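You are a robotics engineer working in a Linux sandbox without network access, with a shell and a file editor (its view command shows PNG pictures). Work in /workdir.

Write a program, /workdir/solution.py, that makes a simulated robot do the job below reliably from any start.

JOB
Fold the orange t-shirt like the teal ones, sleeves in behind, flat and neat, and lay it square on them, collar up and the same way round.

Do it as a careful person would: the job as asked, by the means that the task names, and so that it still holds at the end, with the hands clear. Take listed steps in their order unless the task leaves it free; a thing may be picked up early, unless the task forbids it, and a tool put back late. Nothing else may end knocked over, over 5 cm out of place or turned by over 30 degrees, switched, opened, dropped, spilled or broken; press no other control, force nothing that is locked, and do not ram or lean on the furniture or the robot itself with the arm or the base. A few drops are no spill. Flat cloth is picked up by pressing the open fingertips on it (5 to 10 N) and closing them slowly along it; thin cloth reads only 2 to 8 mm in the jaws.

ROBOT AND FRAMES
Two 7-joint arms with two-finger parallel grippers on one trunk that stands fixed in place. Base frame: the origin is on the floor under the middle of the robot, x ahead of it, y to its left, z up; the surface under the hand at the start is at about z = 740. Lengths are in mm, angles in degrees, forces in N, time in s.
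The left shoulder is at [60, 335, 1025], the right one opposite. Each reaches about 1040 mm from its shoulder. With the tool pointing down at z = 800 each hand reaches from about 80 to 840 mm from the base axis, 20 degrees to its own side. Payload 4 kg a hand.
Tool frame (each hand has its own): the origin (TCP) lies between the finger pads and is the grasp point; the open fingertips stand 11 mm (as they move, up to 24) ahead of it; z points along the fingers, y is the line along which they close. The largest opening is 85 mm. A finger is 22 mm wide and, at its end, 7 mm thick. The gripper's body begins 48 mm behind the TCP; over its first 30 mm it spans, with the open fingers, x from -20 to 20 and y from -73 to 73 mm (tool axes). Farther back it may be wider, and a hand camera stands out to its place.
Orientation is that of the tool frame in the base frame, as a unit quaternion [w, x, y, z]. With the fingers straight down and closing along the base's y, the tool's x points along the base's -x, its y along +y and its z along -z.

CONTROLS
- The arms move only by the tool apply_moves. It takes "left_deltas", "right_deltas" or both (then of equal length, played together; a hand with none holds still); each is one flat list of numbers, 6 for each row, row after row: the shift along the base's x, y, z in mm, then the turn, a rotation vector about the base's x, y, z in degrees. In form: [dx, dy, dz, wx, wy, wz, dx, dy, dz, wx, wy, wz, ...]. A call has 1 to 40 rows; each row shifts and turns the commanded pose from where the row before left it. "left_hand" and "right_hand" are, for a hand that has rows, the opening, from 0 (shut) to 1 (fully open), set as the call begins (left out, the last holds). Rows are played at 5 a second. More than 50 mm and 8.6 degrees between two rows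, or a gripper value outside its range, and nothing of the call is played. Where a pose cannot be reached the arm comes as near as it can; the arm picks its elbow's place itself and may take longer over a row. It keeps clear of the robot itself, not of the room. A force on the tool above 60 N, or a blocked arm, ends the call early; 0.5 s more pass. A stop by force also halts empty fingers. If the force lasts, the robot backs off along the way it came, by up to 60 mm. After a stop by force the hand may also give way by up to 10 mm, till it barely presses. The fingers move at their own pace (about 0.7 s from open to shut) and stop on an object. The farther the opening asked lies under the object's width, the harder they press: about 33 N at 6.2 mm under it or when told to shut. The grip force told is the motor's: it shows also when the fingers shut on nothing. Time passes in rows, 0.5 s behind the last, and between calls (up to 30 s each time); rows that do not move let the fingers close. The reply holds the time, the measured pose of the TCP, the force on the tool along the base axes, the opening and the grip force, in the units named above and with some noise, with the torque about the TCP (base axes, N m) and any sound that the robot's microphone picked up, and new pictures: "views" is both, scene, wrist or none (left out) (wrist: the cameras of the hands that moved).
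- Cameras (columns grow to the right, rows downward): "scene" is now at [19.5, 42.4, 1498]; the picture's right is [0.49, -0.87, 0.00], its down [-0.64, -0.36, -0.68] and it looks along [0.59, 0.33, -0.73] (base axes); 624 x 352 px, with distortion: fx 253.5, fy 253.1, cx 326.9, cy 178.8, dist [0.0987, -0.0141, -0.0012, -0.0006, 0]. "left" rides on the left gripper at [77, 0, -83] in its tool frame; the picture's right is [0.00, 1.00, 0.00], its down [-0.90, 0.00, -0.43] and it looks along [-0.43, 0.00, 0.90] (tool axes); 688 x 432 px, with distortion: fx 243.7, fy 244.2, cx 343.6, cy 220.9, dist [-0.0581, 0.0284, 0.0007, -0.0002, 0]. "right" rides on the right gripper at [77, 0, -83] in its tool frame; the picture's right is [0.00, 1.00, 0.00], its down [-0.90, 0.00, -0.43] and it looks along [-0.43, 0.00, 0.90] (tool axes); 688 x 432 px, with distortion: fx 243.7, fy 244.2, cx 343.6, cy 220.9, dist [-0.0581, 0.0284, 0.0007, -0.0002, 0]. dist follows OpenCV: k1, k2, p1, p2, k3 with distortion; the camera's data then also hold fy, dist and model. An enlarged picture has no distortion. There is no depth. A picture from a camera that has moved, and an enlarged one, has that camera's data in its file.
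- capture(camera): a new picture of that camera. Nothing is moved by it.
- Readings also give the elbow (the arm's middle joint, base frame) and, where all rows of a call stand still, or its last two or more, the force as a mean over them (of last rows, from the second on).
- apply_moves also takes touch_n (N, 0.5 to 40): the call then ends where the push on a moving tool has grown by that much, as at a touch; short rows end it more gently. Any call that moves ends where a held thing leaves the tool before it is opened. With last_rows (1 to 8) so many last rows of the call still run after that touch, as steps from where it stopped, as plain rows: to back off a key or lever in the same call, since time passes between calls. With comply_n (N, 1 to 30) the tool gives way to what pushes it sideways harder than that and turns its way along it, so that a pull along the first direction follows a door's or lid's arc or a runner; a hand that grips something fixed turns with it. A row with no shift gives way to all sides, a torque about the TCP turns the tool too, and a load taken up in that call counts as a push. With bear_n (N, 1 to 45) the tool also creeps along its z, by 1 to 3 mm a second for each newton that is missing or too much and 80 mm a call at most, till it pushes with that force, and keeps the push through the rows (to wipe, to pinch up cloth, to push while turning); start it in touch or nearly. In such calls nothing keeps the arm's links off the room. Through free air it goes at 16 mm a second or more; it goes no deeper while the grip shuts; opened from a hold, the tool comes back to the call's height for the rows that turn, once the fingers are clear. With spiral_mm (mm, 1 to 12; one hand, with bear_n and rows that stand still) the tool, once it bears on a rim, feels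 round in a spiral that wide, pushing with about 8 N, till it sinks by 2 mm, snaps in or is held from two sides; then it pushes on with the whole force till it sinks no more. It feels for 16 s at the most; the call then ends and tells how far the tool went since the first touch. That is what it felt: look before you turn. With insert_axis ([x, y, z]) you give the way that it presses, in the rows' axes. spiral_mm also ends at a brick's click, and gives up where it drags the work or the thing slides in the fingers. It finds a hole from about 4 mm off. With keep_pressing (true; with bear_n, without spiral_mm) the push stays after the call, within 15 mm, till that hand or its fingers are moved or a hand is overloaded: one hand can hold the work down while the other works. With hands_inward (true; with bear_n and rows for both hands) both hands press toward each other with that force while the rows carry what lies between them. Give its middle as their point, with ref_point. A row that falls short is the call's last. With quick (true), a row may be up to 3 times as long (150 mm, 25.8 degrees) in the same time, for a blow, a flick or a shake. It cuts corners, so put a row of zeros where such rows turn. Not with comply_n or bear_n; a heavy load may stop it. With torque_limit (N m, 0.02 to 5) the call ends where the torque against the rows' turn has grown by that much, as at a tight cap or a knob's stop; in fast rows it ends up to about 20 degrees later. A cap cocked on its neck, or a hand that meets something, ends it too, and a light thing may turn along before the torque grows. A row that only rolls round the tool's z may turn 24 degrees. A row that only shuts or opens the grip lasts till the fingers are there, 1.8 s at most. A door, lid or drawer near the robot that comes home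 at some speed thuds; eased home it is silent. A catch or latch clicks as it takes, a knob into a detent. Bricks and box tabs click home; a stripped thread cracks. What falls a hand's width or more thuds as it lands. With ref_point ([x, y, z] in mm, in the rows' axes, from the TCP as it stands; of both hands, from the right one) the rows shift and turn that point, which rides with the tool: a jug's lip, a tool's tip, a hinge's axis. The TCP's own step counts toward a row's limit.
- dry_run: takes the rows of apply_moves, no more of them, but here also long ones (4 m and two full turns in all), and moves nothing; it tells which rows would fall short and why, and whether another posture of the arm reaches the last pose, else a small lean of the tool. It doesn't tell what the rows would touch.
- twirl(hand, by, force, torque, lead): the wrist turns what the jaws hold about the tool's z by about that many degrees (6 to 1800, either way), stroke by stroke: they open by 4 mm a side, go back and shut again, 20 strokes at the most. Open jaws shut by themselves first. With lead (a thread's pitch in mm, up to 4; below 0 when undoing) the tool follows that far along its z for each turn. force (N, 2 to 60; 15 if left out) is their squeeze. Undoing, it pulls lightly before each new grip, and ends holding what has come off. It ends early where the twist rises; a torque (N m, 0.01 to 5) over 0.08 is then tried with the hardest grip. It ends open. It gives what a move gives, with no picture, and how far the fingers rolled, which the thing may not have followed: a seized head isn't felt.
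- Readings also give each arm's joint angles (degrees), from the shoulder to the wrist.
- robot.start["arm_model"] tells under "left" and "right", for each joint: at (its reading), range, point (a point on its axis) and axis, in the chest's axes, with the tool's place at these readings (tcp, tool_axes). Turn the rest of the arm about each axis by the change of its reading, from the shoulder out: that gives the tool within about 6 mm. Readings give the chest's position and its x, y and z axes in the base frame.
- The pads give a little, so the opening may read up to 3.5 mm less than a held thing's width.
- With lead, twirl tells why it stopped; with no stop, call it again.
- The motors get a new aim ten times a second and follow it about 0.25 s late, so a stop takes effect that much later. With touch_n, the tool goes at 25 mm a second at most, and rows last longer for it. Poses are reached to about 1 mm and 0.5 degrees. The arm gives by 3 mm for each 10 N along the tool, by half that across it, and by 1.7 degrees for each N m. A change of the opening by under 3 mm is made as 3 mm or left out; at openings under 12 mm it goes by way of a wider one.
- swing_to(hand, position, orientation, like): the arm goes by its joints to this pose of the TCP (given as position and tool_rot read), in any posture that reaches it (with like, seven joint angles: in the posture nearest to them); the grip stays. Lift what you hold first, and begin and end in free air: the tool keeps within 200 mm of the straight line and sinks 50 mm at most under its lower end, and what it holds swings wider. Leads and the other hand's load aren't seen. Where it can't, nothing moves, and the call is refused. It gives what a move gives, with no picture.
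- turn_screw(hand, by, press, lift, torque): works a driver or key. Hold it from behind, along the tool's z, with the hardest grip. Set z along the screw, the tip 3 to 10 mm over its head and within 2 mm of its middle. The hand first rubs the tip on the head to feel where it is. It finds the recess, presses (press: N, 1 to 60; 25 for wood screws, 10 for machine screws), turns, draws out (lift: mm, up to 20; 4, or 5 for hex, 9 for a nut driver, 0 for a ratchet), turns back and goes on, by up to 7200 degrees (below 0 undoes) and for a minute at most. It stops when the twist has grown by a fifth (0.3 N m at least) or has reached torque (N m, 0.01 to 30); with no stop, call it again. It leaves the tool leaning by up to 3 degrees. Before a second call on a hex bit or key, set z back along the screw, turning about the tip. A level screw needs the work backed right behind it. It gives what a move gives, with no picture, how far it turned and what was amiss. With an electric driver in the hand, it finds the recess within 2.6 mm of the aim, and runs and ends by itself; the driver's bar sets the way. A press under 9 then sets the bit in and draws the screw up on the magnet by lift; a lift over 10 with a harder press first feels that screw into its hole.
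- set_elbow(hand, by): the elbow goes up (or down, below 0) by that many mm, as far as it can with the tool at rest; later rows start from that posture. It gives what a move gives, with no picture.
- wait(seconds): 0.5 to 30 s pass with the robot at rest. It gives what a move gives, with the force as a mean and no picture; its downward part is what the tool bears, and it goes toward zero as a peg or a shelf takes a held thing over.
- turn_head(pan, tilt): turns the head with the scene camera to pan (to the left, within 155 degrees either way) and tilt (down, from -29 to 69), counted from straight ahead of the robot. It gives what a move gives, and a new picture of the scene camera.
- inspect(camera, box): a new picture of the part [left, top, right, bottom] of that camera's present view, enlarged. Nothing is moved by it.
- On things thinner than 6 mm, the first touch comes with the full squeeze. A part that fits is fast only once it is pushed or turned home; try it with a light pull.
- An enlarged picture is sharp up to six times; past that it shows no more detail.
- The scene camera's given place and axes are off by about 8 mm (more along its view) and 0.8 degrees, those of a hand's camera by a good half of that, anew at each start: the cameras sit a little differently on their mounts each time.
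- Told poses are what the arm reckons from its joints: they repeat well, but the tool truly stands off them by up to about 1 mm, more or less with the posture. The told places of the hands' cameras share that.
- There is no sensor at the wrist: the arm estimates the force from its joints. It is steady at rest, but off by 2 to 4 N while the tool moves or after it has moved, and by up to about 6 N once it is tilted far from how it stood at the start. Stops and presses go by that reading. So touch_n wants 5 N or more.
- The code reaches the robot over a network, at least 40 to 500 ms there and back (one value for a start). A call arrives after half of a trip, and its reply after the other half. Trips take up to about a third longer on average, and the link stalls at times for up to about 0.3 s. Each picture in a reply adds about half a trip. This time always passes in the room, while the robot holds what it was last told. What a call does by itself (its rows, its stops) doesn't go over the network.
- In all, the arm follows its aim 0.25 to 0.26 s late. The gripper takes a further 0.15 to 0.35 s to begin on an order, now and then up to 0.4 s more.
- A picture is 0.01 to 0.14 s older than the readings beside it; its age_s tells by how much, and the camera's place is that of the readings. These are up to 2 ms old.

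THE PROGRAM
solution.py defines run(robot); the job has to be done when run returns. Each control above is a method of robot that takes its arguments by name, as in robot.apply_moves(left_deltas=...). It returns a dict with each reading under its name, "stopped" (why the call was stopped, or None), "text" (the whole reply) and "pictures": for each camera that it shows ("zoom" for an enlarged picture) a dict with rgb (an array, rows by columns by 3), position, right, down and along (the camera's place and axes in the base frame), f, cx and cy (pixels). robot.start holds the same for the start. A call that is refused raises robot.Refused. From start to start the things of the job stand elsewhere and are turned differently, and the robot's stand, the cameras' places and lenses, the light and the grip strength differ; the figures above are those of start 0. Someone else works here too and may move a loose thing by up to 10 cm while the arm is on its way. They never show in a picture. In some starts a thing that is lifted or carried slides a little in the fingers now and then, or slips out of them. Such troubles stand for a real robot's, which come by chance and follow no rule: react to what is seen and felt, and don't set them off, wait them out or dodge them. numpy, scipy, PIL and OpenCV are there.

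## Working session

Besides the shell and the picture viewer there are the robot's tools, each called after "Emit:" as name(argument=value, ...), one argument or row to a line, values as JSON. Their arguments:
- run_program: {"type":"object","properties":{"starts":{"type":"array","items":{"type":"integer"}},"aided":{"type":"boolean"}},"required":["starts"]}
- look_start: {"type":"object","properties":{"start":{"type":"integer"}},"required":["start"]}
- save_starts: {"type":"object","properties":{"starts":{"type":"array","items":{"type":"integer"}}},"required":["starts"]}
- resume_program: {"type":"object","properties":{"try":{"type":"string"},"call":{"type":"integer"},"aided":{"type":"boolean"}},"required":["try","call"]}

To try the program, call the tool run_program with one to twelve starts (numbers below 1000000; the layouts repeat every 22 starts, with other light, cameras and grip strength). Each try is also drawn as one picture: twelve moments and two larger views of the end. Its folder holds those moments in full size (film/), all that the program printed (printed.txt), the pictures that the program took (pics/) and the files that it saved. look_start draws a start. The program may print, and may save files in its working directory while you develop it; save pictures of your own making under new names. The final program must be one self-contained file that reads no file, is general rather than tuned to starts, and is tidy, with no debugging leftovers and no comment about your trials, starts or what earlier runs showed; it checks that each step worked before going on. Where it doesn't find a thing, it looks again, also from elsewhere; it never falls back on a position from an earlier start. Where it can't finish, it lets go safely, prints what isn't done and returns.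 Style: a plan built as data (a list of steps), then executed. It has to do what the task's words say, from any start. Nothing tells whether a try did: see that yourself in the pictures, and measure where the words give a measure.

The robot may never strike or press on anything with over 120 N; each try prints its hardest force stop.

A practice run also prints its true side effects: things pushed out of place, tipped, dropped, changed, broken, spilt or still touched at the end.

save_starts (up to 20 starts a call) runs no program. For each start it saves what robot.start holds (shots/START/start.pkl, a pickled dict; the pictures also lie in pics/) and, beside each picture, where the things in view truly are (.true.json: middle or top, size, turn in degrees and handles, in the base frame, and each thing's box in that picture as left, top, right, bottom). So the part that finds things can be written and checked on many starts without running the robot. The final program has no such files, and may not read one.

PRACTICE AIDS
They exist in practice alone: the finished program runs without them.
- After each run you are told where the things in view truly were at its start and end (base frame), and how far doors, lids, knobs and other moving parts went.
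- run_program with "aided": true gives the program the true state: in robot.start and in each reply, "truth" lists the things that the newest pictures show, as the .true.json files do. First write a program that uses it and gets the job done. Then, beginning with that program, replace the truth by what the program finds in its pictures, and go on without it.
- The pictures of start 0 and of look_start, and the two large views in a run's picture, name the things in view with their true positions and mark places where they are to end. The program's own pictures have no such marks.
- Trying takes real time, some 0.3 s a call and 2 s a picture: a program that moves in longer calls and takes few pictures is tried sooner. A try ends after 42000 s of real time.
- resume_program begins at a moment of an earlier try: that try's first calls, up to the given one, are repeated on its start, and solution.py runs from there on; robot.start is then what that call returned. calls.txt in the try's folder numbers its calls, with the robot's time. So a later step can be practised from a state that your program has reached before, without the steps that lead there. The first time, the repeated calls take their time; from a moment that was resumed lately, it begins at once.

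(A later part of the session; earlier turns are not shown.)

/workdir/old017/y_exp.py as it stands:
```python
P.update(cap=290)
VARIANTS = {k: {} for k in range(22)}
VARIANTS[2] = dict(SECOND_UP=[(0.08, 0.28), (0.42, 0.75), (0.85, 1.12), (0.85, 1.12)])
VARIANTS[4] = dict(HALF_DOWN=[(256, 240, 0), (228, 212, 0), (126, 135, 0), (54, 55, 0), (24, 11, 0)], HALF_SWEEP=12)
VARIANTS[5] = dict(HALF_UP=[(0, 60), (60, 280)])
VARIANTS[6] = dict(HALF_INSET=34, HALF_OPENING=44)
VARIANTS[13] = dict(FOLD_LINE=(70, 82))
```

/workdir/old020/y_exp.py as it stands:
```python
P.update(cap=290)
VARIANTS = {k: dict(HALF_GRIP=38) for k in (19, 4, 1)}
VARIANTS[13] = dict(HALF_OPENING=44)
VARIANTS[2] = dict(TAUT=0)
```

Emit:
run_program(
  starts=[0],
  aided=true,
)

```text
start 0: the program ran to its end; ended at 101 s after 47 calls; force stops 0; side effects: sample tee is still touched; picture: runs/023_start0/film.png
truly, at the start (base frame, mm): orange t-shirt middle [577.0, 426.0, 775.0], its own corners (two of the hem, then the upper outer ends) [[574.0, 380.0, 743.0], [588.0, 419.0, 741.0], [656.0, 458.0, 741.0], [472.0, 425.0, 741.0]], the middle of its top edge [572.0, 481.0, 746.0], 21% lying open; folded teal t-shirt middle [637.0, -76.0, 771.0], turned -66.0 degrees; folded teal t-shirt middle [644.0, -69.0, 750.0], turned -68.0 degrees
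truly, at the end (base frame, mm): orange t-shirt middle [530.0, 365.0, 980.0], its own corners (two of the hem, then the upper outer ends) [[441.0, 282.0, 792.0], [600.0, 491.0, 856.0], [593.0, 464.0, 1096.0], [451.0, 285.0, 1111.0]], the middle of its top edge [488.0, 392.0, 923.0], 18% lying open
by 37.3456 w 0.0 plain [ 409.7 -293.6 1255.8] [433.9, -365.0, 1214.9] -> [417.0, -330.2, 1246.9] dt 2.5 []
by 150 w 0.0 plain [ 409.8 -293.5 1255.6] [417.0, -330.2, 1246.9] -> [413.0, -312.9, 1253.0] dt 1.4 ['right hand out of reach, approached as f']
by 27.3 w 0.0 plain [ 409.3 -296.  1256.8] [434.0, -368.8, 1214.1] -> [422.1, -349.1, 1237.9] dt 2.0 []
by 150 w 0.0 plain [ 410.1 -295.8 1255.5] [422.1, -349.1, 1237.9] -> [412.9, -317.9, 1252.9] dt 1.8 ['right hand out of reach, approached as f']
by -40.5 w 2.6 plain [ 207.1  -86.2 1331.1] [232.0, -101.1, 1332.8] -> [296.0, -111.0, 1295.0] dt 2.7 []
by 37.3 w 2.6 plain [ 206.9  -87.  1331.9] [296.0, -111.0, 1295.0] -> [248.0, -107.2, 1328.1] dt 2.2 []
by 150 w 2.6 plain [ 206.2  -87.9 1332.9] [248.0, -107.2, 1328.1] -> [232.2, -101.2, 1333.1] dt 1.3 ['right hand out of reach, approached as f']
t 101.4 real 444 open Halt('done')
```

```bash
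cd /workdir; grep -h -o ".\{0,90\}allow.\{0,80\}" runs/00*/log.txt runs/00*/printed.txt runs/01[0-2]*/log.txt 2>/dev/null | sed 's/[0-9]\+/N/g' | rev | cut -c1-130 | rev | sort | uniq -c | sort -rn | head; grep set_elbow runs/023_start0/log.txt | cut -c1-200; grep -n "def lift_elbows" -A8 runs/021_start88/solution.py; grep -h -B2 -A1 set_elbow runs/021*/log.txt | cut -c1-200
```

```text
#21 [97s t=41.6] set_elbow r:[783,-45,299,114,12,40] F[0,0,0] w0.0 j3=-26 e-37 
#22 [101s t=43.0] set_elbow r:[783,-45,299,114,12,40] F[0,0,1] w0.0 j3=-12 e-20  right hand out of re: row 1
#28 [146s t=64.5] set_elbow r:[784,-47,298,114,12,40] F[-1,2,-1] w0.0 j3=-40 e-54 
#29 [150s t=66.3] set_elbow r:[783,-48,299,114,12,40] F[-1,1,-2] w0.0 j3=-14 e-22  right hand out of re: row 1
#45 [384s t=97.9] set_elbow r:[451,285,369,118,16,20] F[-2,2,-1] w2.6 j3=-65 e-89 
#46 [422s t=100.1] set_elbow r:[450,285,370,118,16,20] F[-1,0,-1] w2.6 j3=-29 e-46 
#47 [445s t=101.4] set_elbow r:[450,285,369,118,16,20] F[-1,-1,0] w2.6 j3=-16 e-29  right hand out of re: row 1
839:    def lift_elbows(self):
840-        """With the hands at rest, raise an elbow that has sunk to one side, where it could strike something."""
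841-        for hand, pose in self.poses().items():
842-            sunk = posture(hand, pose[:3], pose[4:])[0][2] - self.reading[hand + "_elbow"][2]
843-            if sunk > 20:
844-                with contextlib.suppress(self.robot.Refused):
845-                    self.reading = self.robot.set_elbow(hand=hand, by=float(sunk))
846-
847-    def stretch(self, angle, expected):
#101 [3113s t=232.0] mv21 l:[755,20,294,103,20,-12] F[-1,1,-1] w7.3 j3=14 e17 r:[784,-47,298,114,12,40] F[1,0,2] w6.3 j3=-58 e-72 
drift teal [0. 0.] 0.0
#102 [3215s t=234.8] set_elbow r:[784,-46,298,114,12,40] F[1,0,2] w6.3 j3=-58 e-72 
#103 [3370s t=238.4] mv17 l:[570,-63,109,104,15,-1] F[-1,0,-1] w7.3 j3=20 e49 r:[603,-127,115,115,-2,39] F[0,1,1] w5.9 j3=-61 e-184 stopped in row 15 (right hand): the arm was blocked (upper arm on sobash: rev: command not found
bash: rev: command not found
```

```bash
cd /workdir; ls; wc -l src/*.py; cat tools/build.sh; cat src/y_exp.py; cat tools/y_exp_021.py
```

```text
__pycache__
old014
old017
old020
pics
runs
shots
solution.py
src
start0
tools
view
   91 src/a_head.py
  178 src/b_vision.py
  238 src/c_shirt.py
  375 src/d_arms.py
  107 src/e_plan.py
  164 src/f_job.py
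  313 src/g_steps.py
  113 src/h_run.py
  116 src/x_dev.py
   16 src/y_exp.py
 1711 total
#!/bin/sh
# build.sh dev | final
cd /workdir
if [ "$1" = final ]; then cat src/[a-w]_*.py > solution.py; else cat src/[a-z]_*.py > solution.py; fi
python3 -m py_compile solution.py && wc -l solution.py
def elbow(arms, by, hand="right"):
    pose = arms.pose(hand); before = arms.reading[hand + "_elbow"]; t = arms.reading["t"]
    arms.reading = r = arms.robot.set_elbow(hand=hand, by=by)
    _print("by", by, "w", arms.width(hand), "plain", posture(hand, pose[:3], pose[4:])[0], before, "->", r[hand + "_elbow"], "dt %.1f" % (r["t"] - t), [l[:40] for l in r["text"].split("\n") if not l.startswith(("left", "right_", "chest", "head", "t:"))])
def at(*v): return np.array(v, float) + [0, 0, 740, 0, 0, 0]
def test(job):
    arms = job.arms
    for trial in range(2):
        arms.travel({"left": at(687, 349, 272, 6, -1, 0), "right": at(618, 324, 275, 17, 35, 20)})
        arms.grip(HANDS, 0)
        arms.move(in_step({"left": at(755, 20, 294, 103, 20, -12), "right": at(784, -47, 298, 114, 12, 40)}), pace=0.8, views="wrist")
        elbow(arms, [37.3456, 27.3][trial]); elbow(arms, 150)
def stretch(arms, *a):
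    elbow(arms, -40.5); elbow(arms, 37.3); elbow(arms, 150); raise Halt("done")
Arms.stretch = stretch
AFTER["find_pile"] = test
P.update(cap=420)
def stereo(job, tag):
    hand = job.shirt.view.camera; pose = job.arms.pose(hand)
    for k, by in enumerate((0, 110)):
        job.arms.move({hand: 2 * [shifted(hand, pose, (0, -by * SIDE[hand]))]})
        s = job.enlarged(Sighting(job.views(job.robot.capture(camera=hand))[0], "orange", job.shirt.centre, job.shirt.z, job.table)); record(job, s, f"{tag}{k}")
def after_pile(job):
    if job.pile.outside(job.shirt.centre) > 0: return
    log("ONPILE", lies_on_pile(job)); stereo(job, "stereoA")
    if not P.get("pat"): return
    pile, arms = job.pile, job.arms; hand = nearer_hand(pile.origin)
    for k, place in enumerate(P["pat"]):
        pose = pinch_poses({hand: Pinch(pile.world(place), pile.angle + 90, 0.1)})[0][hand]; top = job.pile_height
        if not k: job.go({hand: raised(pose, top + 90)})
        arms.move({hand: [raised(pose, top + 55), raised(pose, top + 35)]})
        arms.move({hand: [raised(pose, top + 16), raised(pose, top + 14), raised(pose, top + 55)]}, pace=0.4)
    job.look_at_shirt(pile.origin, 345, pile.angle); stereo(job, "stereoB")
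AFTER["fold_onto_pile"] = after_pile
VARIANTS = {k: dict(pat=[(0, -80), (0, -25), (0, 30)]) for k in (5, 6, 7, 8)}
```

```bash
cd /workdir; cat src/a_head.py src/d_arms.py
```

```text
"""Spread a crumpled t-shirt, fold it like those on the pile and lay it on them.

Lengths are in mm, angles in degrees, forces in N, all in the base frame.
"""
import contextlib
import functools
import itertools
from collections import Counter
from dataclasses import dataclass, field, replace
from typing import Callable

import cv2
import numpy as np
from scipy import ndimage, optimize
from scipy.spatial.distance import cdist
from scipy.spatial.transform import Rotation

TABLE_Z = 740.0
HANDS = ("left", "right")
SIDE = {"left": 1, "right": -1}
OTHER = {"left": "right", "right": "left"}


class Setback(Exception):
    """A step did not work; the plan may go back and try again."""


# ---------------------------------------------------------------- plane geometry

def unit(angle):
    a = np.radians(angle)
    return np.stack([np.cos(a), np.sin(a)], -1)


def heading(v):
    v = np.asarray(v, float)
    return np.degrees(np.arctan2(v[..., 1], v[..., 0]))


def wrap(angle, period=360):
    return (angle + period / 2) % period - period / 2


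def length(v):
    return np.linalg.norm(v, axis=-1)


def lifted(xy, height):
    """Places on the table, raised to a height over it."""
    xy = np.asarray(xy, float)
    return np.concatenate([xy, np.broadcast_to(TABLE_Z + np.asarray(height, float), xy.shape[:-1])[..., None]], -1)


@dataclass
class Frame:
    """Axes on the table: the second points along `angle`, the first to its right."""
    origin: np.ndarray
    angle: float

    def axes(self):
        return unit([self.angle - 90, self.angle])

    def world(self, points):
        return self.origin + np.asarray(points, float) @ self.axes()

    def local(self, points):
        return (np.asarray(points, float) - self.origin) @ self.axes().T


@dataclass
class Box(Frame):
    """A rectangle about its middle."""
    size: np.ndarray

    @staticmethod
    def around(points, angle=None):
        if angle is None:
            angle = cv2.minAreaRect(np.float32(points))[2]
        frame = Frame(np.zeros(2), angle)
        low, high = frame.local(points).min(0), frame.local(points).max(0)
        return Box(frame.world((low + high) / 2), angle, high - low)

    def corners(self):
        return self.world(np.array([[-1, -1], [1, -1], [1, 1], [-1, 1]]) * self.size / 2)

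    def outside(self, points):
        """How far points lie outside; below zero within."""
        over = np.abs(self.local(points)) - self.size / 2
        return length(np.maximum(over, 0)) + np.minimum(over.max(-1), 0)


# ---------------------------------------------------------------- arms
# A pose is [x, y, z, yaw, lean_x, lean_y]: the place of the shut fingertips, the side on
# which the hand camera sits, and how the fingers lean away from straight down.

SHOULDER = {hand: np.array([60.0, 335.0 * SIDE[hand], 1025.0]) for hand in HANDS}
UPPER_ARM, FOREARM, WRIST_TO_TIP, TCP_TO_TIP = 421.0, 314.0, 334.0, 24.0
WRIST_REACH, TIP_REACH = 728.0, 1057.0
FULL_OPENING = 85.0
ROW_SHIFT, ROW_TURN = 44.0, 8.0
LEANS = np.array([p for p in itertools.product(range(-84, 85, 4), repeat=2) if np.hypot(*p) <= 85], float)

# Balls that enclose a hand: place in the tool's axes from the fingertips, and radius.
HAND_BALLS = np.array([(0, 25, -15, 25), (0, -25, -15, 25), (0, 42, -78, 32), (0, -42, -78, 32), (0, 0, -135, 48),
                       *((75, y, -120, 27) for y in (-68, -23, 23, 68)), (55, 0, -195, 42),
                       *((0, 0, z, 50) for z in (-200, -270, -334))], float)
BALL_RADII = np.r_[HAND_BALLS[:, 3], 4 * [88], 3 * [55]]  # hand, upper arm, forearm


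def pointing(lean):
    tilt = np.radians(length(lean))[..., None]
    return np.concatenate([np.sin(tilt) * unit(heading(lean)), -np.cos(tilt)], -1)


def leaning(lean):
    return Rotation.from_rotvec(lean @ [[0, -1, 0], [1, 0, 0]], degrees=True)


def tool_rotation(pose):
    rolled = Rotation.from_rotvec(pose[..., 3:4] * [0, 0, 1], degrees=True)
    return leaning(pose[..., 4:]) * rolled * Rotation.from_rotvec([np.pi, 0, 0])


def tool_place(pose):
    return pose[:3] - TCP_TO_TIP * pointing(pose[4:])


def corner_drop(lean):
    """How far the lowest corner of leaning fingertips lies under their middle."""
    return 11 * np.sin(np.radians(length(lean)))


def bearing(hand, place):
    return heading(np.asarray(place)[..., :2] - SHOULDER[hand][:2])


def nearer_hand(place):
    return "left" if place[1] > 0 else "right"


def posture(hand, tip, lean):
    """Elbow, wrist, and whether the arm takes this pose at ease with its elbow up."""
    along = pointing(lean)
    wrist = tip - WRIST_TO_TIP * along
    span = length(wrist - SHOULDER[hand])[..., None]
    out = (wrist - SHOULDER[hand]) / span
    across = np.cross([0, 0, 1], out)
    across /= length(across)[..., None] + 1e-9
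    foot = np.minimum((UPPER_ARM ** 2 - FOREARM ** 2 + span ** 2) / (2 * span), UPPER_ARM)
    elbow = SHOULDER[hand] + foot * out + np.sqrt(UPPER_ARM ** 2 - foot ** 2) * np.cross(out, across)
    forearm = (wrist - elbow) / length(wrist - elbow)[..., None]
    easy = (span[..., 0] > 270) & (span[..., 0] < 712) & (wrist[..., 0] > 170)
    easy &= ((forearm * along).sum(-1) > -0.29) & ((np.cross(forearm, along) * across).sum(-1) > 0.3)
    return elbow, wrist, easy


def plain_joints(hand, pose):
    """The joint angles that give a pose with the elbow up."""
    elbow, wrist, _ = posture(hand, pose[:3], pose[4:])
    toward = bearing(hand, wrist)
    upper, fore = (heading([limb[2], limb[:2] @ unit(toward)]) for limb in (elbow - SHOULDER[hand], wrist - elbow))
    forearm = Rotation.from_euler("ZY", [toward, fore], degrees=True)
    twist, bend, roll = (forearm.inv() * tool_rotation(pose)).as_euler("ZYZ", degrees=True)
    side = SIDE[hand]
    return np.array([-side * toward, upper, 0, fore - upper, side * twist, bend, side * wrap(roll + 180)])


def pose_at(hand, xy, height, yaw, lean=(0, 0)):
    """The pose at a height over the table, leaning as nearly as wished as the arm allows."""
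    tip, leans = lifted(xy, height), np.vstack([lean, LEANS])
    _, wrist, easy = posture(hand, tip, leans)
    short = np.maximum(length(wrist - SHOULDER[hand]) - WRIST_REACH, 0)
    return np.r_[tip, yaw, leans[np.argmin(length(leans - lean) + 1000 * ~easy + 50 * short)]]


def least_lean(hand, tips, line=None):
    """The smallest lean out or in, roughly along `line` if given, that reaches each place; 120 where none does."""
    tips = np.asarray(tips, float)
    off = 0 if line is None else wrap(bearing(hand, tips) - line, 180)
    out = unit(bearing(hand, tips) - off + np.clip(off, -15, 15))
    tilt = np.full(tips.shape[:-1], 120.0)
    for trial in sorted(range(-18, 67, 6), key=abs, reverse=True):
        tilt = np.where(posture(hand, tips, trial * out)[2], trial, tilt)
    return tilt[..., None] * out


def strain(left, right, closing=None):
    """How awkward it is to have both hands at these places: leaning far, or arms close.

    To pinch there, `closing` is the angle between the fingers' travel and the line of the hands.
    """
    cost, limbs, uppers = 0, [], []
    for hand, tips in zip(HANDS, (left, right)):
        lean = least_lean(hand, tips, None if closing is None else heading(left - right) + closing + 90)
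        low = tips[..., 2] < TABLE_Z + 100
        cost = cost + (length(lean) / np.where(low, 20, 45)) ** 2 + 30 * (length(lean) > 90)
        elbow, wrist, _ = posture(hand, tips, lean)
        limbs.append(np.concatenate([np.linspace(elbow, wrist, 4), np.linspace(wrist, tips, 4)[1:]]))
        uppers.append(np.linspace(SHOULDER[hand], elbow, 4)[:3])
    gap = np.min([length(a[:, None] - b).min((0, 1)) - thicker for a, b, thicker in (
        (*limbs, 0), (uppers[0], limbs[1], 35), (uppers[1], limbs[0], 35))], 0)
    cost = cost + (np.maximum(np.minimum(210, 0.9 * length(left - right)) - gap, 0) / 25) ** 2
    return cost + (np.maximum(90 - (left - right)[..., 1], 0) / 55) ** 2


def balls(hand, poses):
    """The middles of the balls that enclose a hand and its arm, for each of some poses."""
    poses = np.array(poses)
    elbow, wrist, _ = posture(hand, poses[:, :3], poses[:, 4:])
    arm = np.concatenate([np.linspace(SHOULDER[hand], elbow, 5)[:4], np.linspace(elbow, wrist, 4)[:3]])
    tool = poses[:, None, :3] + HAND_BALLS[:, :3] @ tool_rotation(poses).inv().as_matrix()
    return np.concatenate([tool, arm.swapaxes(0, 1)], 1)


def clearance(lefts, rights):
    """The gap between the two hands and arms, for each of some left poses with each of some right ones."""
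    a, b = balls("left", lefts), balls("right", rights)
    gaps = cdist(a.reshape(-1, 3), b.reshape(-1, 3)).reshape(*a.shape[:2], *b.shape[:2])
    return ((gaps - BALL_RADII[:, None, None]).min(1) - BALL_RADII).min(2)


def easiest(options):
    """From each hand's poses and their costs, the cheapest that keep clear of each other, and the cost."""
    alone = {hand: poses[costs.argmin()] for hand, (poses, costs) in options.items()}
    if len(alone) == 1 or clearance([alone["left"]], [alone["right"]]).min() > 32:
        return alone, sum(costs.min() for _, costs in options.values())
    (lefts, left_costs), (rights, right_costs) = (options[hand] for hand in HANDS)
    gap = clearance(lefts, rights)
    cost = left_costs[:, None] + right_costs + (np.maximum(32 - gap, 0) / 15) ** 2 + 1000 * (gap < 10)
    left, right = np.unravel_index(cost.argmin(), cost.shape)
    return {"left": lefts[left], "right": rights[right]}, cost.min()


@dataclass
class Pinch:
    """Where to pinch and along which line; `later` lists (place, turn) pairs to be reached with that grip."""
    place: np.ndarray
    closing: float
    slack: float = 15
    later: list = field(default_factory=list)
    camera_side: float = None
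    lean: tuple = (0, 0)

    def options(self, hand, most=120):
        """The easiest poses with the lowest part of both fingertips on the table at the place, and their costs."""
        swerve, flip, tilt = (a.ravel() for a in np.meshgrid(
            np.arange(-4, 5) * self.slack / 1.5, np.arange(-3, 4, 2) * 90, np.arange(-56, 57, 4)))
        yaw = wrap(self.closing) + flip + swerve
        leans = tilt[:, None] * unit(yaw)
        tips = lifted(self.place + 0.3 * np.clip(tilt, -20, 20)[:, None] * unit(yaw), corner_drop(leans))
        easy = posture(hand, tips, leans)[2] & (tilt > -40)
        cost = (swerve / self.slack) ** 2 + (length(leans - self.lean) / 22) ** 2 + 1000 * ~easy
        for place, turn in [(self.place, 0), *self.later]:
            roll = np.abs(yaw + turn - bearing(hand, place))
            cost += (roll / 200) ** 2 + (np.maximum(roll - 128, 0) / 12) ** 2
        if self.camera_side is not None:
            cost += 1 - np.cos(np.radians(yaw - self.camera_side))
        best = np.argsort(cost)[:most]
        return np.c_[tips, yaw, leans][best], cost[best]


def pinch_poses(pinches):
    return easiest({hand: pinch.options(hand) for hand, pinch in pinches.items()})


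def raised(pose, by):
    return pose + [0, 0, by, 0, 0, 0]


def shifted(hand, pose, by=(0, 0), up=0):
    return pose_at(hand, pose[:2] + by, pose[2] - TABLE_Z + up, pose[3], pose[4:])


def pair_angle(left, right):
    """The direction from the right hand to the left, counted so that the arms never cross."""
    return 90 + wrap(heading(left - right) - 90)


def parted(poses, apart=290, height=125):
    """The two poses, moved so far from each other and from the table that either hand can roll freely."""
    line = poses["left"][:2] - poses["right"][:2]
    step = max(apart - length(line), 0) / 2 * unit(heading(line))
    return {hand: shifted(hand, pose, SIDE[hand] * step, max(TABLE_Z + height - pose[2], 0))
            for hand, pose in poses.items()}


def leaned_apart(poses):
    """The poses, leaning away from each other if the hands or arms would be too close."""
    if len(poses) < 2 or clearance([poses["left"]], [poses["right"]]).min() > 18:
        return poses
    changes, options = 1.5 * LEANS[length(LEANS) < 27], {}
    for hand, pose in poses.items():
        possible = changes[posture(hand, pose[:3], pose[4:] + changes)[2] | ~changes.any(1)]
        options[hand] = pose + np.pad(possible, ((0, 0), (4, 0))), (length(possible) / 16) ** 2
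    return easiest(options)[0]


def detoured(start, end, depth=2):
    """Stations after `start` up to `end`, leaning the hands apart in between where they would pass too close."""
    middle = {hand: (start[hand] + end[hand]) / 2 for hand in end}
    if len(end) < 2 or not depth or clearance([middle["left"]], [middle["right"]]).min() > 5:
        return [end]
    middle = leaned_apart(middle)
    return detoured(start, middle, depth - 1) + detoured(middle, end, depth - 1)


def in_step(*stations):
    """Ways for the hands from stations, each of which gives a pose for every hand."""
    stations = [leaned_apart(station) for station in stations]
    return {hand: [station[hand] for station in stations] for hand in stations[0]}


class Arms:
    """Moves the hands through poses and checks that they got there."""

    def __init__(self, robot):
        self.robot, self.reading = robot, robot.start

    def pose(self, hand):
        w, x, y, z = self.reading[hand + "_tool_rot"]
        turn = Rotation.from_quat([x, y, z, w])
        along = turn.apply([0, 0, 1])
        tip = np.array(self.reading[hand + "_position"]) + TCP_TO_TIP * along
        lean = np.degrees(np.arccos(np.clip(-along[2], -1, 1))) * unit(heading(along))
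        yaw = heading((leaning(lean).inv() * turn).apply([1, 0, 0]))
        forearm = heading(tip - WRIST_TO_TIP * along - self.reading[hand + "_elbow"])
        about = forearm - SIDE[hand] * self.reading[hand + "_joint angles"][6]
        return np.r_[tip, about + wrap(yaw - about), lean]

    def poses(self):
        return {hand: self.pose(hand) for hand in HANDS}

    def span(self):
        return length(self.pose("left")[:3] - self.pose("right")[:3])

    def width(self, hand):
        return self.reading[hand + "_gripper_width"]

    def holds(self, hand):
        return 0.8 < self.width(hand) < 20

    def check_hold(self, hands):
        for hand in hands:
            if not self.holds(hand):
                raise Setback(f"no cloth in the {hand} hand")

    def rows(self, ways, pace):
        stations = [self.poses()]
        for poses in zip(*ways.values()):
            stations += detoured(stations[-1], dict(zip(ways, poses)))
        ways = {hand: np.array([station[hand] for station in stations]) for hand in ways}
        legs = np.array([np.diff(way, axis=0) for way in ways.values()])
        counts = np.maximum(length(legs[..., :3]) / ROW_SHIFT, length(legs[..., 3:]) / ROW_TURN).max(0)
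        rows, gaps = [], []
        for leg, count in enumerate(counts):
            if count < 0.03 and leg + 1 < len(counts):
                continue
            for n in itertools.count(max(int(np.ceil(count / pace)), 1)):
                chains = {hand: np.linspace(way[leg], way[leg + 1], n + 1) for hand, way in ways.items()}
                part = np.array([[np.r_[tool_place(b) - tool_place(a),
                                        (tool_rotation(b) * tool_rotation(a).inv()).as_rotvec(degrees=True)]
                                  for a, b in zip(chain, chain[1:])] for chain in chains.values()])
                if length(part[..., 3:]).max() <= 1.05 * ROW_TURN * max(pace, 1):
                    break
            rows.append(part.round(4))
            gaps.extend(clearance(*(chains.get(hand, [self.pose(hand)] * (n + 1)) for hand in HANDS)).diagonal())
        if min(gaps) < min(gaps[0], 0) - 3:
            raise Setback("the hands would meet")
        return np.concatenate(rows, axis=1)

    def move(self, ways, pace=1.0, opening=None, **options):
        """Lead each hand of `ways` through its poses, all in step."""
        rows, starts = self.rows(ways, pace), self.poses()
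        if opening is not None:
            options.update({hand + "_hand": opening / FULL_OPENING for hand in ways})
        if pace > 1:
            options["quick"] = True
        for first in range(0, rows.shape[1], 40):
            deltas = {hand + "_deltas": part[first:first + 40].ravel().tolist() for hand, part in zip(ways, rows)}
            self.reading = self.robot.apply_moves(**deltas, **options)
            why = self.reading["stopped"]
            if why:
                self.back_off(dict(zip(ways, rows)), starts)
                raise Setback(f"a move ended early ({why})")
        for hand, way in ways.items():
            if "bear_n" not in options and length(self.pose(hand)[:3] - way[-1][:3]) > 35:
                raise Setback(f"the {hand} hand fell short")

    def back_off(self, rows, starts):
        """Undo the last three of the rows that were played before a stop."""
        gone = {hand: tool_place(self.pose(hand)) - tool_place(starts[hand]) for hand in rows}
        played = 1 + np.argmin(sum(length(np.cumsum(part[:, :3], 0) - gone[hand]) for hand, part in rows.items()))
        back = {hand: np.repeat(part[:played][:-4:-1], 3, 0) / -3 for hand, part in rows.items()}
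        self.reading = self.robot.apply_moves(**{hand + "_deltas": back[hand].ravel().tolist() for hand in rows})

    def grip(self, hands, opening, **options):
        """Set the opening with the hands at rest."""
        for hand in hands:
            options.update({hand + "_deltas": [0.0] * 6, hand + "_hand": opening / FULL_OPENING})
        self.reading = self.robot.apply_moves(**options)

    def travel(self, poses, **options):
        """Bring the open, empty hands to these poses, well apart on the way."""
        first, last = parted(self.poses()), parted(poses)
        rolled = {hand: np.r_[pose[:3], last[hand][3] - bearing(hand, last[hand]) + bearing(hand, pose), pose[4:]]
                  for hand, pose in first.items()}
        midway = parted({hand: (rolled[hand] + last[hand]) / 2 + [0, 10 * SIDE[hand], 0, 0, 0, 0] for hand in HANDS})
        self.move(in_step(first, rolled, midway, last), pace=2.5, opening=FULL_OPENING)
        for hand in HANDS:
            self.square_up(hand)
        self.move(in_step(poses, poses), pace=2, **options)

    def square_up(self, hand):
        """Bring an arm back to its plain posture if its elbow has wandered to one side."""
        pose = self.pose(hand)
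        astray = length(posture(hand, pose[:3], pose[4:])[0] - self.reading[hand + "_elbow"])
        if astray > 60 or abs(self.reading[hand + "_joint angles"][2]) > 55:
            x, y, z, w = tool_rotation(pose).as_quat()
            with contextlib.suppress(self.robot.Refused):
                self.reading = self.robot.swing_to(hand=hand, position=tool_place(pose).tolist(),
                                                   orientation=[w, x, y, z], like=plain_joints(hand, pose).tolist())

    def lift_elbows(self):
        """With the hands at rest, raise an elbow that has sunk to one side, where it could strike something."""
        for hand, pose in self.poses().items():
            sunk = posture(hand, pose[:3], pose[4:])[0][2] - self.reading[hand + "_elbow"][2]
            if sunk > 20:
                with contextlib.suppress(self.robot.Refused):
                    self.reading = self.robot.set_elbow(hand=hand, by=float(sunk))

    def stretch(self, angle, expected):
        """Move the hands apart along a line until the cloth between them pulls; gives their distance then.

        The force reading is noisy, so a pull short of the expected distance only counts if it comes twice.
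        """
        found = 0
        for _ in range(4):
            steps = np.r_[np.full(int(np.clip((LONGEST - self.span()) / 10, 1, 39)), 5.0), -4]
            rows = {hand + "_deltas": np.outer(SIDE[hand] * steps, np.r_[unit(angle), 0, 0, 0, 0]).ravel().tolist()
                    for hand in HANDS}
            self.reading = self.robot.apply_moves(**rows, touch_n=5, last_rows=1)
            self.check_hold(HANDS)
            if self.span() < found + 30:
                break
            found = self.span()
            if found > expected:
                break
        return found

    def pinch(self, poses, opening, thickness, force):
        """From above: press the open fingertips on the cloth and close them along it."""
        self.move({hand: [raised(pose, thickness + 12), raised(pose, thickness)] for hand, pose in poses.items()},
                  opening=opening)
        sinking = [0, 0, -2, 0, 0, 0] + [0] * 6 * int(1 + thickness / 7)
        self.reading = self.robot.apply_moves(**{hand + "_deltas": sinking for hand in poses}, bear_n=force)
        self.grip(poses, 0, bear_n=force)

    def release(self, hands, opening=26):
        """Open, and draw the fingers back and up."""
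        self.grip(hands, opening)
        poses = {hand: shifted(hand, self.pose(hand)) for hand in hands}
        back = {hand: -30 * pointing(pose[4:]) for hand, pose in poses.items()}
        self.move(in_step(poses, *({hand: shifted(hand, poses[hand], back[hand][:2], back[hand][2] + up)
                                    for hand in hands} for up in (5, 48))))
```

```bash
cd /workdir; cat src/g_steps.py
```

```text
# ---------------------------------------------------------------- spreading

HEM_GRIP = (17, 15)  # where a corner of the hem is pinched, from the shirt's side and from the hem
TAUT = 6  # by so much the hands part to keep a fold line straight


def trail(job, hand):
    """Let the shirt hang from one hand, then draw it out in a line on the table and let go."""
    arms, other = job.arms, OTHER[hand]
    sites = Sites(job.table, job.pile, [(-70, -20), (70, -20), (130, LONGEST), (-130, LONGEST)])
    way, heights = [(0, LONGEST), (0, LONGEST / 2), (0, 30), (0, 0)], [LONGEST + 10, LONGEST / 2 - 15, 25, 8]
    cost = sites.cost + sites.pinching((0, 0), (0, LONGEST - 40)).min(0)
    site = sites.frame(np.argmin(cost + (length(least_lean(hand, lifted(sites.world(way), heights))).max(1) / 25) ** 2))
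    pose = arms.pose(hand)
    roll, waiting = pose[3] - bearing(hand, pose), job.aside(other, [pose, *site.world(way)])
    clear = parted(arms.poses())
    waiting[3] += clear[other][3] - bearing(other, clear[other])
    aloft = SHOULDER[hand][:2] + min(length(pose[:2] - SHOULDER[hand][:2]), 700) * unit(bearing(hand, pose))
    arms.move(in_step(clear, *({hand: pose_at(hand, place, height, bearing(hand, place) + roll), other: waiting}
                               for place, height in zip([aloft, *site.world(way)], [LONGEST + 60, *heights]))))
    arms.release([hand])
    return site.world((0, LONGEST / 2))


def tip_pinch(tip, centre, inset=17):
    return Pinch(tip.place + inset * unit(tip.inward), tip.inward + 90, 35, camera_side=heading(tip.place - centre))


def shake_out(job):
    """Take the shirt by one tip, near the collar if it is folded, so that all its folds fall out."""
    shirt, pile = job.shirt, job.pile
    collar, inset = (unit(pile.angle), 24) if pile.outside(shirt.centre) < 0 else (np.zeros(2), 12)
    choices = [({hand: tip_pinch(tip, shirt.centre, inset)}, tip) for tip in shirt.tips(0.48) for hand in HANDS
               if job.table.outside(tip.place) < -5]
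    if not choices:
        raise Setback("the shirt shows no tip to take it by")
    pinches, tip = min(choices, key=lambda c: pinch_poses(c[0])[1] + 20 * c[1].cover - c[1].place @ collar / 5)
    (hand, pinch), = pinches.items()
    thickness = job.pile_height + 25 if pile.outside(pinch.place) < 30 else 8
    job.take(pinches, opening=30, thickness=thickness, hover=150)
    job.look_at_shirt(trail(job, hand), 570)


def held_pair(pinched, middle, angle, span, height, tilt=0):
    """Both hands holding a line of cloth, turned to it as they were when they pinched it, and tilted."""
    turn = angle - pair_angle(pinched["left"], pinched["right"])
    poses = {hand: pose_at(hand, middle + SIDE[hand] * span / 2 * unit(angle), height, pose[3] + turn,
                           pose[4:] @ unit([turn, turn + 90]) + tilt) for hand, pose in pinched.items()}
    return {hand: raised(pose, corner_drop(pose[4:])) for hand, pose in poses.items()}


def lay_out(job, plan, stretch=None, tilt=0, **grip):
    """Lift the shirt and lay it out; with `stretch`, the expected span, the hands part until the cloth pulls."""
    arms, site, angle, drop, run = job.arms, plan.site, plan.angle, plan.drop, plan.drop + plan.drag
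    poses = job.take(plan.pinches, **grip)
    left, right = (poses[hand][:2] for hand in HANDS)
    held = {hand: np.r_[pose[:4], 0, 0] if stretch else pose for hand, pose in poses.items()}
    middle, apart, first = (left + right) / 2, length(left - right), pair_angle(left, right)
    aloft, turned = (middle + site.world((0, run))) / 2, np.clip((first + angle) / 2, 50, 130)
    aloft[0] = min(aloft[0], 520)
    span = np.clip(apart - 25, min(apart + 20, 230), 440) if stretch else apart + TAUT
    room = max(stretch - span, 0) + 50 if stretch else 0
    wide = held_pair(held, aloft, turned, span + room, drop + 15)
    arms.move(in_step({hand: shifted(hand, poses[hand], -SIDE[hand] * unit(first), 80) for hand in HANDS},
                      {hand: shifted(hand, wide[hand], -SIDE[hand] * room / 2 * unit(turned)) for hand in HANDS}))
    arms.check_hold(HANDS)
    if stretch:
        span = arms.stretch(turned, stretch)
    arms.move(in_step(*(held_pair(held, place, line, span, drop + 15)
                        for place, line in ((aloft, turned), (site.world((0, run)), angle)))))
    arms.check_hold(HANDS)
    down = [(run - drop / 2 - 10, drop / 2, tilt), (plan.drag, 30, tilt), (0, 7, tilt / 4)]
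    arms.move(in_step(*(held_pair(held, site.world((0, y)), angle, span, height, lean * unit(site.angle))
                        for y, height, lean in down)))
    arms.release(HANDS)


def farthest_tips(shirt):
    return max(itertools.combinations(shirt.tips(), 2), key=lambda pair: length(pair[0].place - pair[1].place),
               default=None)


def open_out(job):
    """Lay the shirt out by two of its corners, print up, or failing those by the two tips farthest apart."""
    shirt, way = job.shirt, None
    pairs = {name: pair for name, pair in free_pairs(shirt).items() if name != "hem"}
    name = next(iter(pairs), None)
    given = [tip_pinch(tip, shirt.centre) for tip in pairs.get(name) or farthest_tips(shirt)]
    pinches, _ = handed(given)
    if name:
        left, right = CORNER_PAIRS[name][::1 if pinches["left"] is given[0] else -1]
        way = keeping_face(left, right, np.array([0, 200])) ^ face_down(shirt)
    elif len(shirt.print) > 50:  # between the sleeves, the print lies to one side and the body to the other
        way = 1 - keeping_face(pinches["left"].place, pinches["right"].place, shirt.print.mean(0))
    sites = Sites(job.table, job.pile, [(-230, -20), (230, -20), (180, 330), (-180, 330)])
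    later = sites.pinching((-140, 280), (140, 280), 0).min(0) + sites.pinching((-220, 0), (220, 0)).min(0) / 4
    plan = cheapest(layings(pinches, sites, 210, 360, way, later))
    lay_out(job, plan, stretch=410, opening=30, hover=140, thinnest=2.4)
    job.look_at_shirt(plan.site.world((0, 150)), 530, plan.site.angle)


def lay_by_hem(job):
    """Lay the shirt out by the two corners of its hem."""
    shirt = job.shirt
    ends = np.array([tip.place for tip in free_pairs(shirt)["hem"]])
    up = heading(ends[1] - ends[0]) + 90
    hem = Frame(ends.mean(0), up if (shirt.centre - ends[0]) @ unit(up) > 0 else up + 180)
    half = length(ends[1] - ends[0]) / 2 - HEM_GRIP[0]
    pinches, _ = handed([Pinch(shirt.edge(hem.world((x, 40)), hem.angle + 180, HEM_GRIP[1]), hem.angle + 90, 20)
                         for x in (-half, half)])
    sites = Sites(job.table, job.pile, SHIRT)
    # The wrists roll least if the end that is to point away from the robot goes to the hand farther from the pile.
    collar_left = (hands_at(job.pile) == HANDS) == (job.pile.origin[1] < job.table.origin[1])
    later = np.min([sites.pinching((x, 10), (x, 400)) for x in (-85, 85)], 0)
    later[int(not collar_left)] += 8
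    way = keeping_face(pinches["left"].place, pinches["right"].place, shirt.centre)
    plan = cheapest(layings(pinches, sites, 140, 440, way, later.min(0)))
    lay_out(job, plan, stretch=2 * (HEM[0] - HEM_GRIP[0]) - 12, opening=34)
    job.look_at_shirt(plan.site.world((0, 205)), 570, plan.site.angle)


# ---------------------------------------------------------------- folding
# With both sides folded in, the shirt is a strip, which is then halved.

# Distances from the shirt's middle line.
STRIP_EDGE = 87
FIRST_LINE, SECOND_LINE = (84, 82), (78, 88)  # the pinches for each side, at the hem and at the shoulder
HALF_GRIP = 41  # the pinches for halving

# The hands' way for the second side: across and above the strip, in shares of its width, and the fingers' tilt.
SECOND_UP = [(0.08, 0.28, 0), (0.42, 0.75, 0), (0.85, 1.08, 0), (0.85, 1.08, 0)]
SECOND_DOWN = [(0.72, 0.78, 14), (0.32, 0.38, 32), (0.08, 0.14, 22), (0, 0.045, 8)]

# The hands' way for halving: from the fold toward the collar, above what the shirt lies on, and the fingers' tilt.
HALF_UP = [(0, 60, 0), (0, 280, 0)]
HALF_DOWN = [(262, 246, 0), (234, 218, 0), (128, 137, 6), (54, 55, 16), (28, 11, 20)]

SIDE_GRIP = {"opening": 38, "thinnest": 2.7}  # a thinner pinch has missed the shirt's back
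PUSH_GAP = 25  # between the fingers and the pile before they push it


def folded_outline(sides):
    outline = along_outline(SHIRT, 6)
    for side in sides:
        outline[:, 0] = side * np.minimum(side * outline[:, 0], STRIP_EDGE)
    return outline


def fold_line_ends(job, side, line):
    """The places to pinch on a side's fold line, at the hem and at the shoulder."""
    ends = job.frame.world([(side * line[0], 0), (side * line[1] + collar_offset(job.shirt, job.frame), 410)])
    return [job.shirt.edge(ends.mean(0), heading(end - ends.mean(0)), inset) for end, inset in zip(ends, (18, 13))]


def halving_grips(pile):
    """Where the left and the right hand hold the strip, from the middle of its fold."""
    return np.array([(-HALF_GRIP if hand == hands_at(pile)[0] else HALF_GRIP, 0) for hand in HANDS])


def fold_edge(pile):
    return Frame(pile.world((0, -pile.size[1] / 2)), pile.angle)


def halving_pinches(job, strip):
    """The pinches to either side of a strip's middle, each leaning as its hand will have to at the pile."""
    goal, grips = fold_edge(job.pile), halving_grips(job.pile)
    turn, pinches = pair_angle(*goal.world(grips)) - pair_angle(*strip.world(grips)), {}
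    for hand, grip in zip(HANDS, grips):
        lean = pose_at(hand, goal.world(grip + [0, 100]), job.pile_height + 100, 0)[4:] @ goal.axes()[0]
        pinches[hand] = Pinch(strip.world(grip), strip.angle, 8, [(goal.world(grip), turn)],
                              lean=np.clip(lean, -28, 28) * strip.axes()[0])
    return pinches


def side_layings(job, side, hands):
    """Ways to lay the shirt down on one side, held on that side's fold line by these hands at hem and shoulder."""
    ends = fold_line_ends(job, side, FIRST_LINE)
    pinches = {hand: Pinch(place, job.frame.angle + 90, 9) for hand, place in zip(hands, ends)}
    left, right = (pinches[hand].place for hand in HANDS)
    half, width = length(left - right) / 2, STRIP_EDGE

    def on_site(points):
        points = np.asarray(points, float)
        return np.stack([side * (points[..., 1] - 18 - half), width - side * points[..., 0]], -1)

    def exact(site):
        """The cost of the pinches that follow, allowing for the strip to come out a little askew."""
        strips = [Frame(site.world(on_site((0, 210))), site.angle - 90 * side + askew) for askew in (-6, 6)]
        return (handed([Pinch(place, site.angle, 9) for place in site.world(other_line)])[1]
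                + np.mean([pinch_poses(halving_pinches(job, strip))[1] for strip in strips]))

    other_line = on_site([(-side * width, 18), (-side * width, 410)])
    sites = Sites(job.table, job.pile, on_site(np.minimum(SHIRT, [width, np.inf]) * [side, 1]))
    rough = sites.pinching(*on_site([(-HALF_GRIP, 210), (HALF_GRIP, 210)]))[int(hands_at(job.pile) != HANDS)]
    rough += sites.pinching(*other_line).min(0) + 0.6 * share_out(left[None], right[None])[0]
    way = keeping_face(left, right, job.shirt.centre)
    yield from layings(pinches, sites, half, 330, way, rough, exact, drag=90)
    yield from layings(pinches, sites, half, 330, way, rough + 10, exact, drag=50)


def fold_first_side(job):
    """Lift the shirt on one fold line, so that this side falls in behind, and lay it down on that side."""
    plan = cheapest(laying for side in (-1, 1) for hands in (HANDS, HANDS[::-1])
                    for laying in side_layings(job, side, hands))
    lay_out(job, plan, tilt=40, **SIDE_GRIP)
    job.look_at_shirt(plan.site.world((0, 150)), 430, plan.site.angle)


def fold_second_side(job):
    """Lift the other fold line until its sleeve hangs free, then lay it back down over the sleeve."""
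    arms, frame, side = job.arms, job.frame, -job.folded[0]
    inward = unit(frame.angle + 90 * side)
    pinches, _ = handed([Pinch(place, frame.angle + 90, 9, later=[(place + 160 * inward, 0)])
                         for place in fold_line_ends(job, side, SECOND_LINE)])
    poses = job.take(pinches, **SIDE_GRIP)
    apart = TAUT / 2 * unit(heading(poses["left"] - poses["right"]))
    places = {hand: frame.world(np.clip(frame.local(pose[:2]), [-200, 35], [200, 385])) for hand, pose in poses.items()}
    widths = {hand: length(job.shirt.edge(place, heading(inward)) - place) for hand, place in places.items()}

    def way(shares):
        """Through places given across and above the strip, as shares of its width."""
        return in_step(*({hand: shifted(hand, pose + np.r_[0, 0, 0, 0, tilt * inward],
                                        SIDE[hand] * apart + x * widths[hand] * inward, z * widths[hand])
                          for hand, pose in poses.items()} for x, z, tilt in shares))

    arms.move(way(SECOND_UP), pace=0.8)
    arms.check_hold(HANDS)
    arms.move(way(SECOND_DOWN), pace=0.7)
    arms.release(HANDS)
    job.look_at_shirt(frame.world((0, 215)), 330, frame.angle + 90)


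def reach_needed(job, pile):
    """How far from their shoulders the fingertips have to go to lay the shirt on a pile."""
    return max(length(lifted(fold_edge(pile).world(grip + [0, ahead]), job.pile_height + height) - SHOULDER[hand])
               for hand, grip in zip(HANDS, halving_grips(pile)) for ahead, height, _ in HALF_DOWN)


def push_pile(job, sighting, by):
    """Slide the pile over the table, with the nearer hand's open fingers low against its side."""
    arms, pile, hand = job.arms, job.pile, nearer_hand(job.pile.origin)
    square_on = heading(by) - wrap(heading(by) - pile.angle, 90)
    ahead = unit(square_on)
    behind = pile.origin - (np.abs(pile.axes() @ ahead) @ pile.size / 2 + PUSH_GAP + 12) * ahead
    start = raised(job.hover_over(sighting, {hand: Pinch(behind, square_on + 90, 0.1, lean=24 * ahead)}, 150)[hand], -7)
    arms.move({hand: [raised(start, 20), start]}, pace=0.6)
    arms.move({hand: [shifted(hand, start, PUSH_GAP * ahead + share * by) for share in (0, 1)]}, pace=0.25)
    arms.move({hand: [shifted(hand, start, by, up) for up in (5, 130)]}, pace=0.8)


def slide_pile_near(job):
    """Push the pile, by as little as will do, to where both hands can lay the shirt on it."""
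    job.look_at_pile(job.pile.origin)
    pile = job.pile
    for distance, direction in itertools.product(range(10, 300, 10), unit(pile.angle + np.array([90, -90, 180, 0]))):
        moved = replace(pile, origin=pile.origin + distance * direction)
        if reach_needed(job, moved) < TIP_REACH - 10 and job.table.outside(moved.corners()).max() < -10:
            push_pile(job, job.teal, distance * direction)
            job.look_at_pile(moved.origin)
            job.slid = job.slid + job.pile.origin - pile.origin
            return
    raise Setback("the pile cannot be brought within reach")


def slide_pile_back(job):
    pile, before = job.pile, job.shirt.centre
    push_pile(job, job.shirt, -job.slid)
    job.pile = replace(pile, origin=pile.origin - job.slid)
    job.look_at_shirt(job.pile.origin, 345, pile.angle)
    job.pile = replace(pile, origin=pile.origin + job.shirt.centre - before)
    job.slid = job.slid + job.shirt.centre - before


def fold_onto_pile(job):
    """Lift the strip at its middle so that it hangs double, and lay it on the pile with the hem underneath."""
    job.look_at_pile(job.pile.origin)
    arms, frame, pile, top = job.arms, job.frame, job.pile, job.pile_height
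    if reach_needed(job, pile) > TIP_REACH:
        return
    fold = frame.world((0, frame.local(job.shirt.outline)[:, 1].max() - pile.size[1]))
    strip = Frame(np.mean([job.shirt.edge(fold, frame.angle + turn) for turn in (90, -90)], 0), frame.angle)
    poses = job.take(halving_pinches(job, strip), opening=50, thickness=6, force=8, thinnest=4)
    grips = strip.local([poses[hand][:2] for hand in HANDS])
    first = pair_angle(*strip.world(grips))
    turn = pair_angle(*pile.world(grips)) - first

    def station(at, ahead, height, tilt=0):
        """The hands over a frame, `ahead` toward the collar and with the fingers tilted that way."""
        places = at.world(grips + [0, ahead])
        placed = {hand: pose_at(hand, place, height, poses[hand][3] + pair_angle(*places) - first,
                                poses[hand][4:] @ strip.axes().T @ at.axes() + tilt * unit(at.angle))
                  for hand, place in zip(HANDS, places)}
        return {hand: raised(pose, corner_drop(pose[4:])) for hand, pose in placed.items()}

    def laying():
        return [station(fold_edge(job.pile), ahead, top + height, tilt) for ahead, height, tilt in HALF_DOWN]

    arms.move(in_step(*(station(strip, *place) for place in HALF_UP)), pace=0.7)
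    arms.check_hold(HANDS)
    start, end = strip.world((0, HALF_UP[-1][0])), fold_edge(pile).world((0, HALF_DOWN[0][0]))
    over = [station(Frame(start + share * (end - start), strip.angle + share * turn), 0, top + HALF_DOWN[0][1])
            for share in (0.25, 0.5, 0.75)]
    arms.move(in_step(*over, *2 * laying()[:1]), pace=0.8, views="wrist")
    arms.check_hold(HANDS)
    moved = job.follow_pile(job.views(arms.reading), 0.15)
    if reach_needed(job, job.pile) > TIP_REACH + 10:
        raise Setback("the pile has been moved out of reach")
    arms.lift_elbows()
    arms.move(in_step(*laying()[0 if moved else 1:]), pace=0.56)
    arms.release(HANDS, 30)
    job.look_at_shirt(job.pile.origin, 345, job.pile.angle)
```

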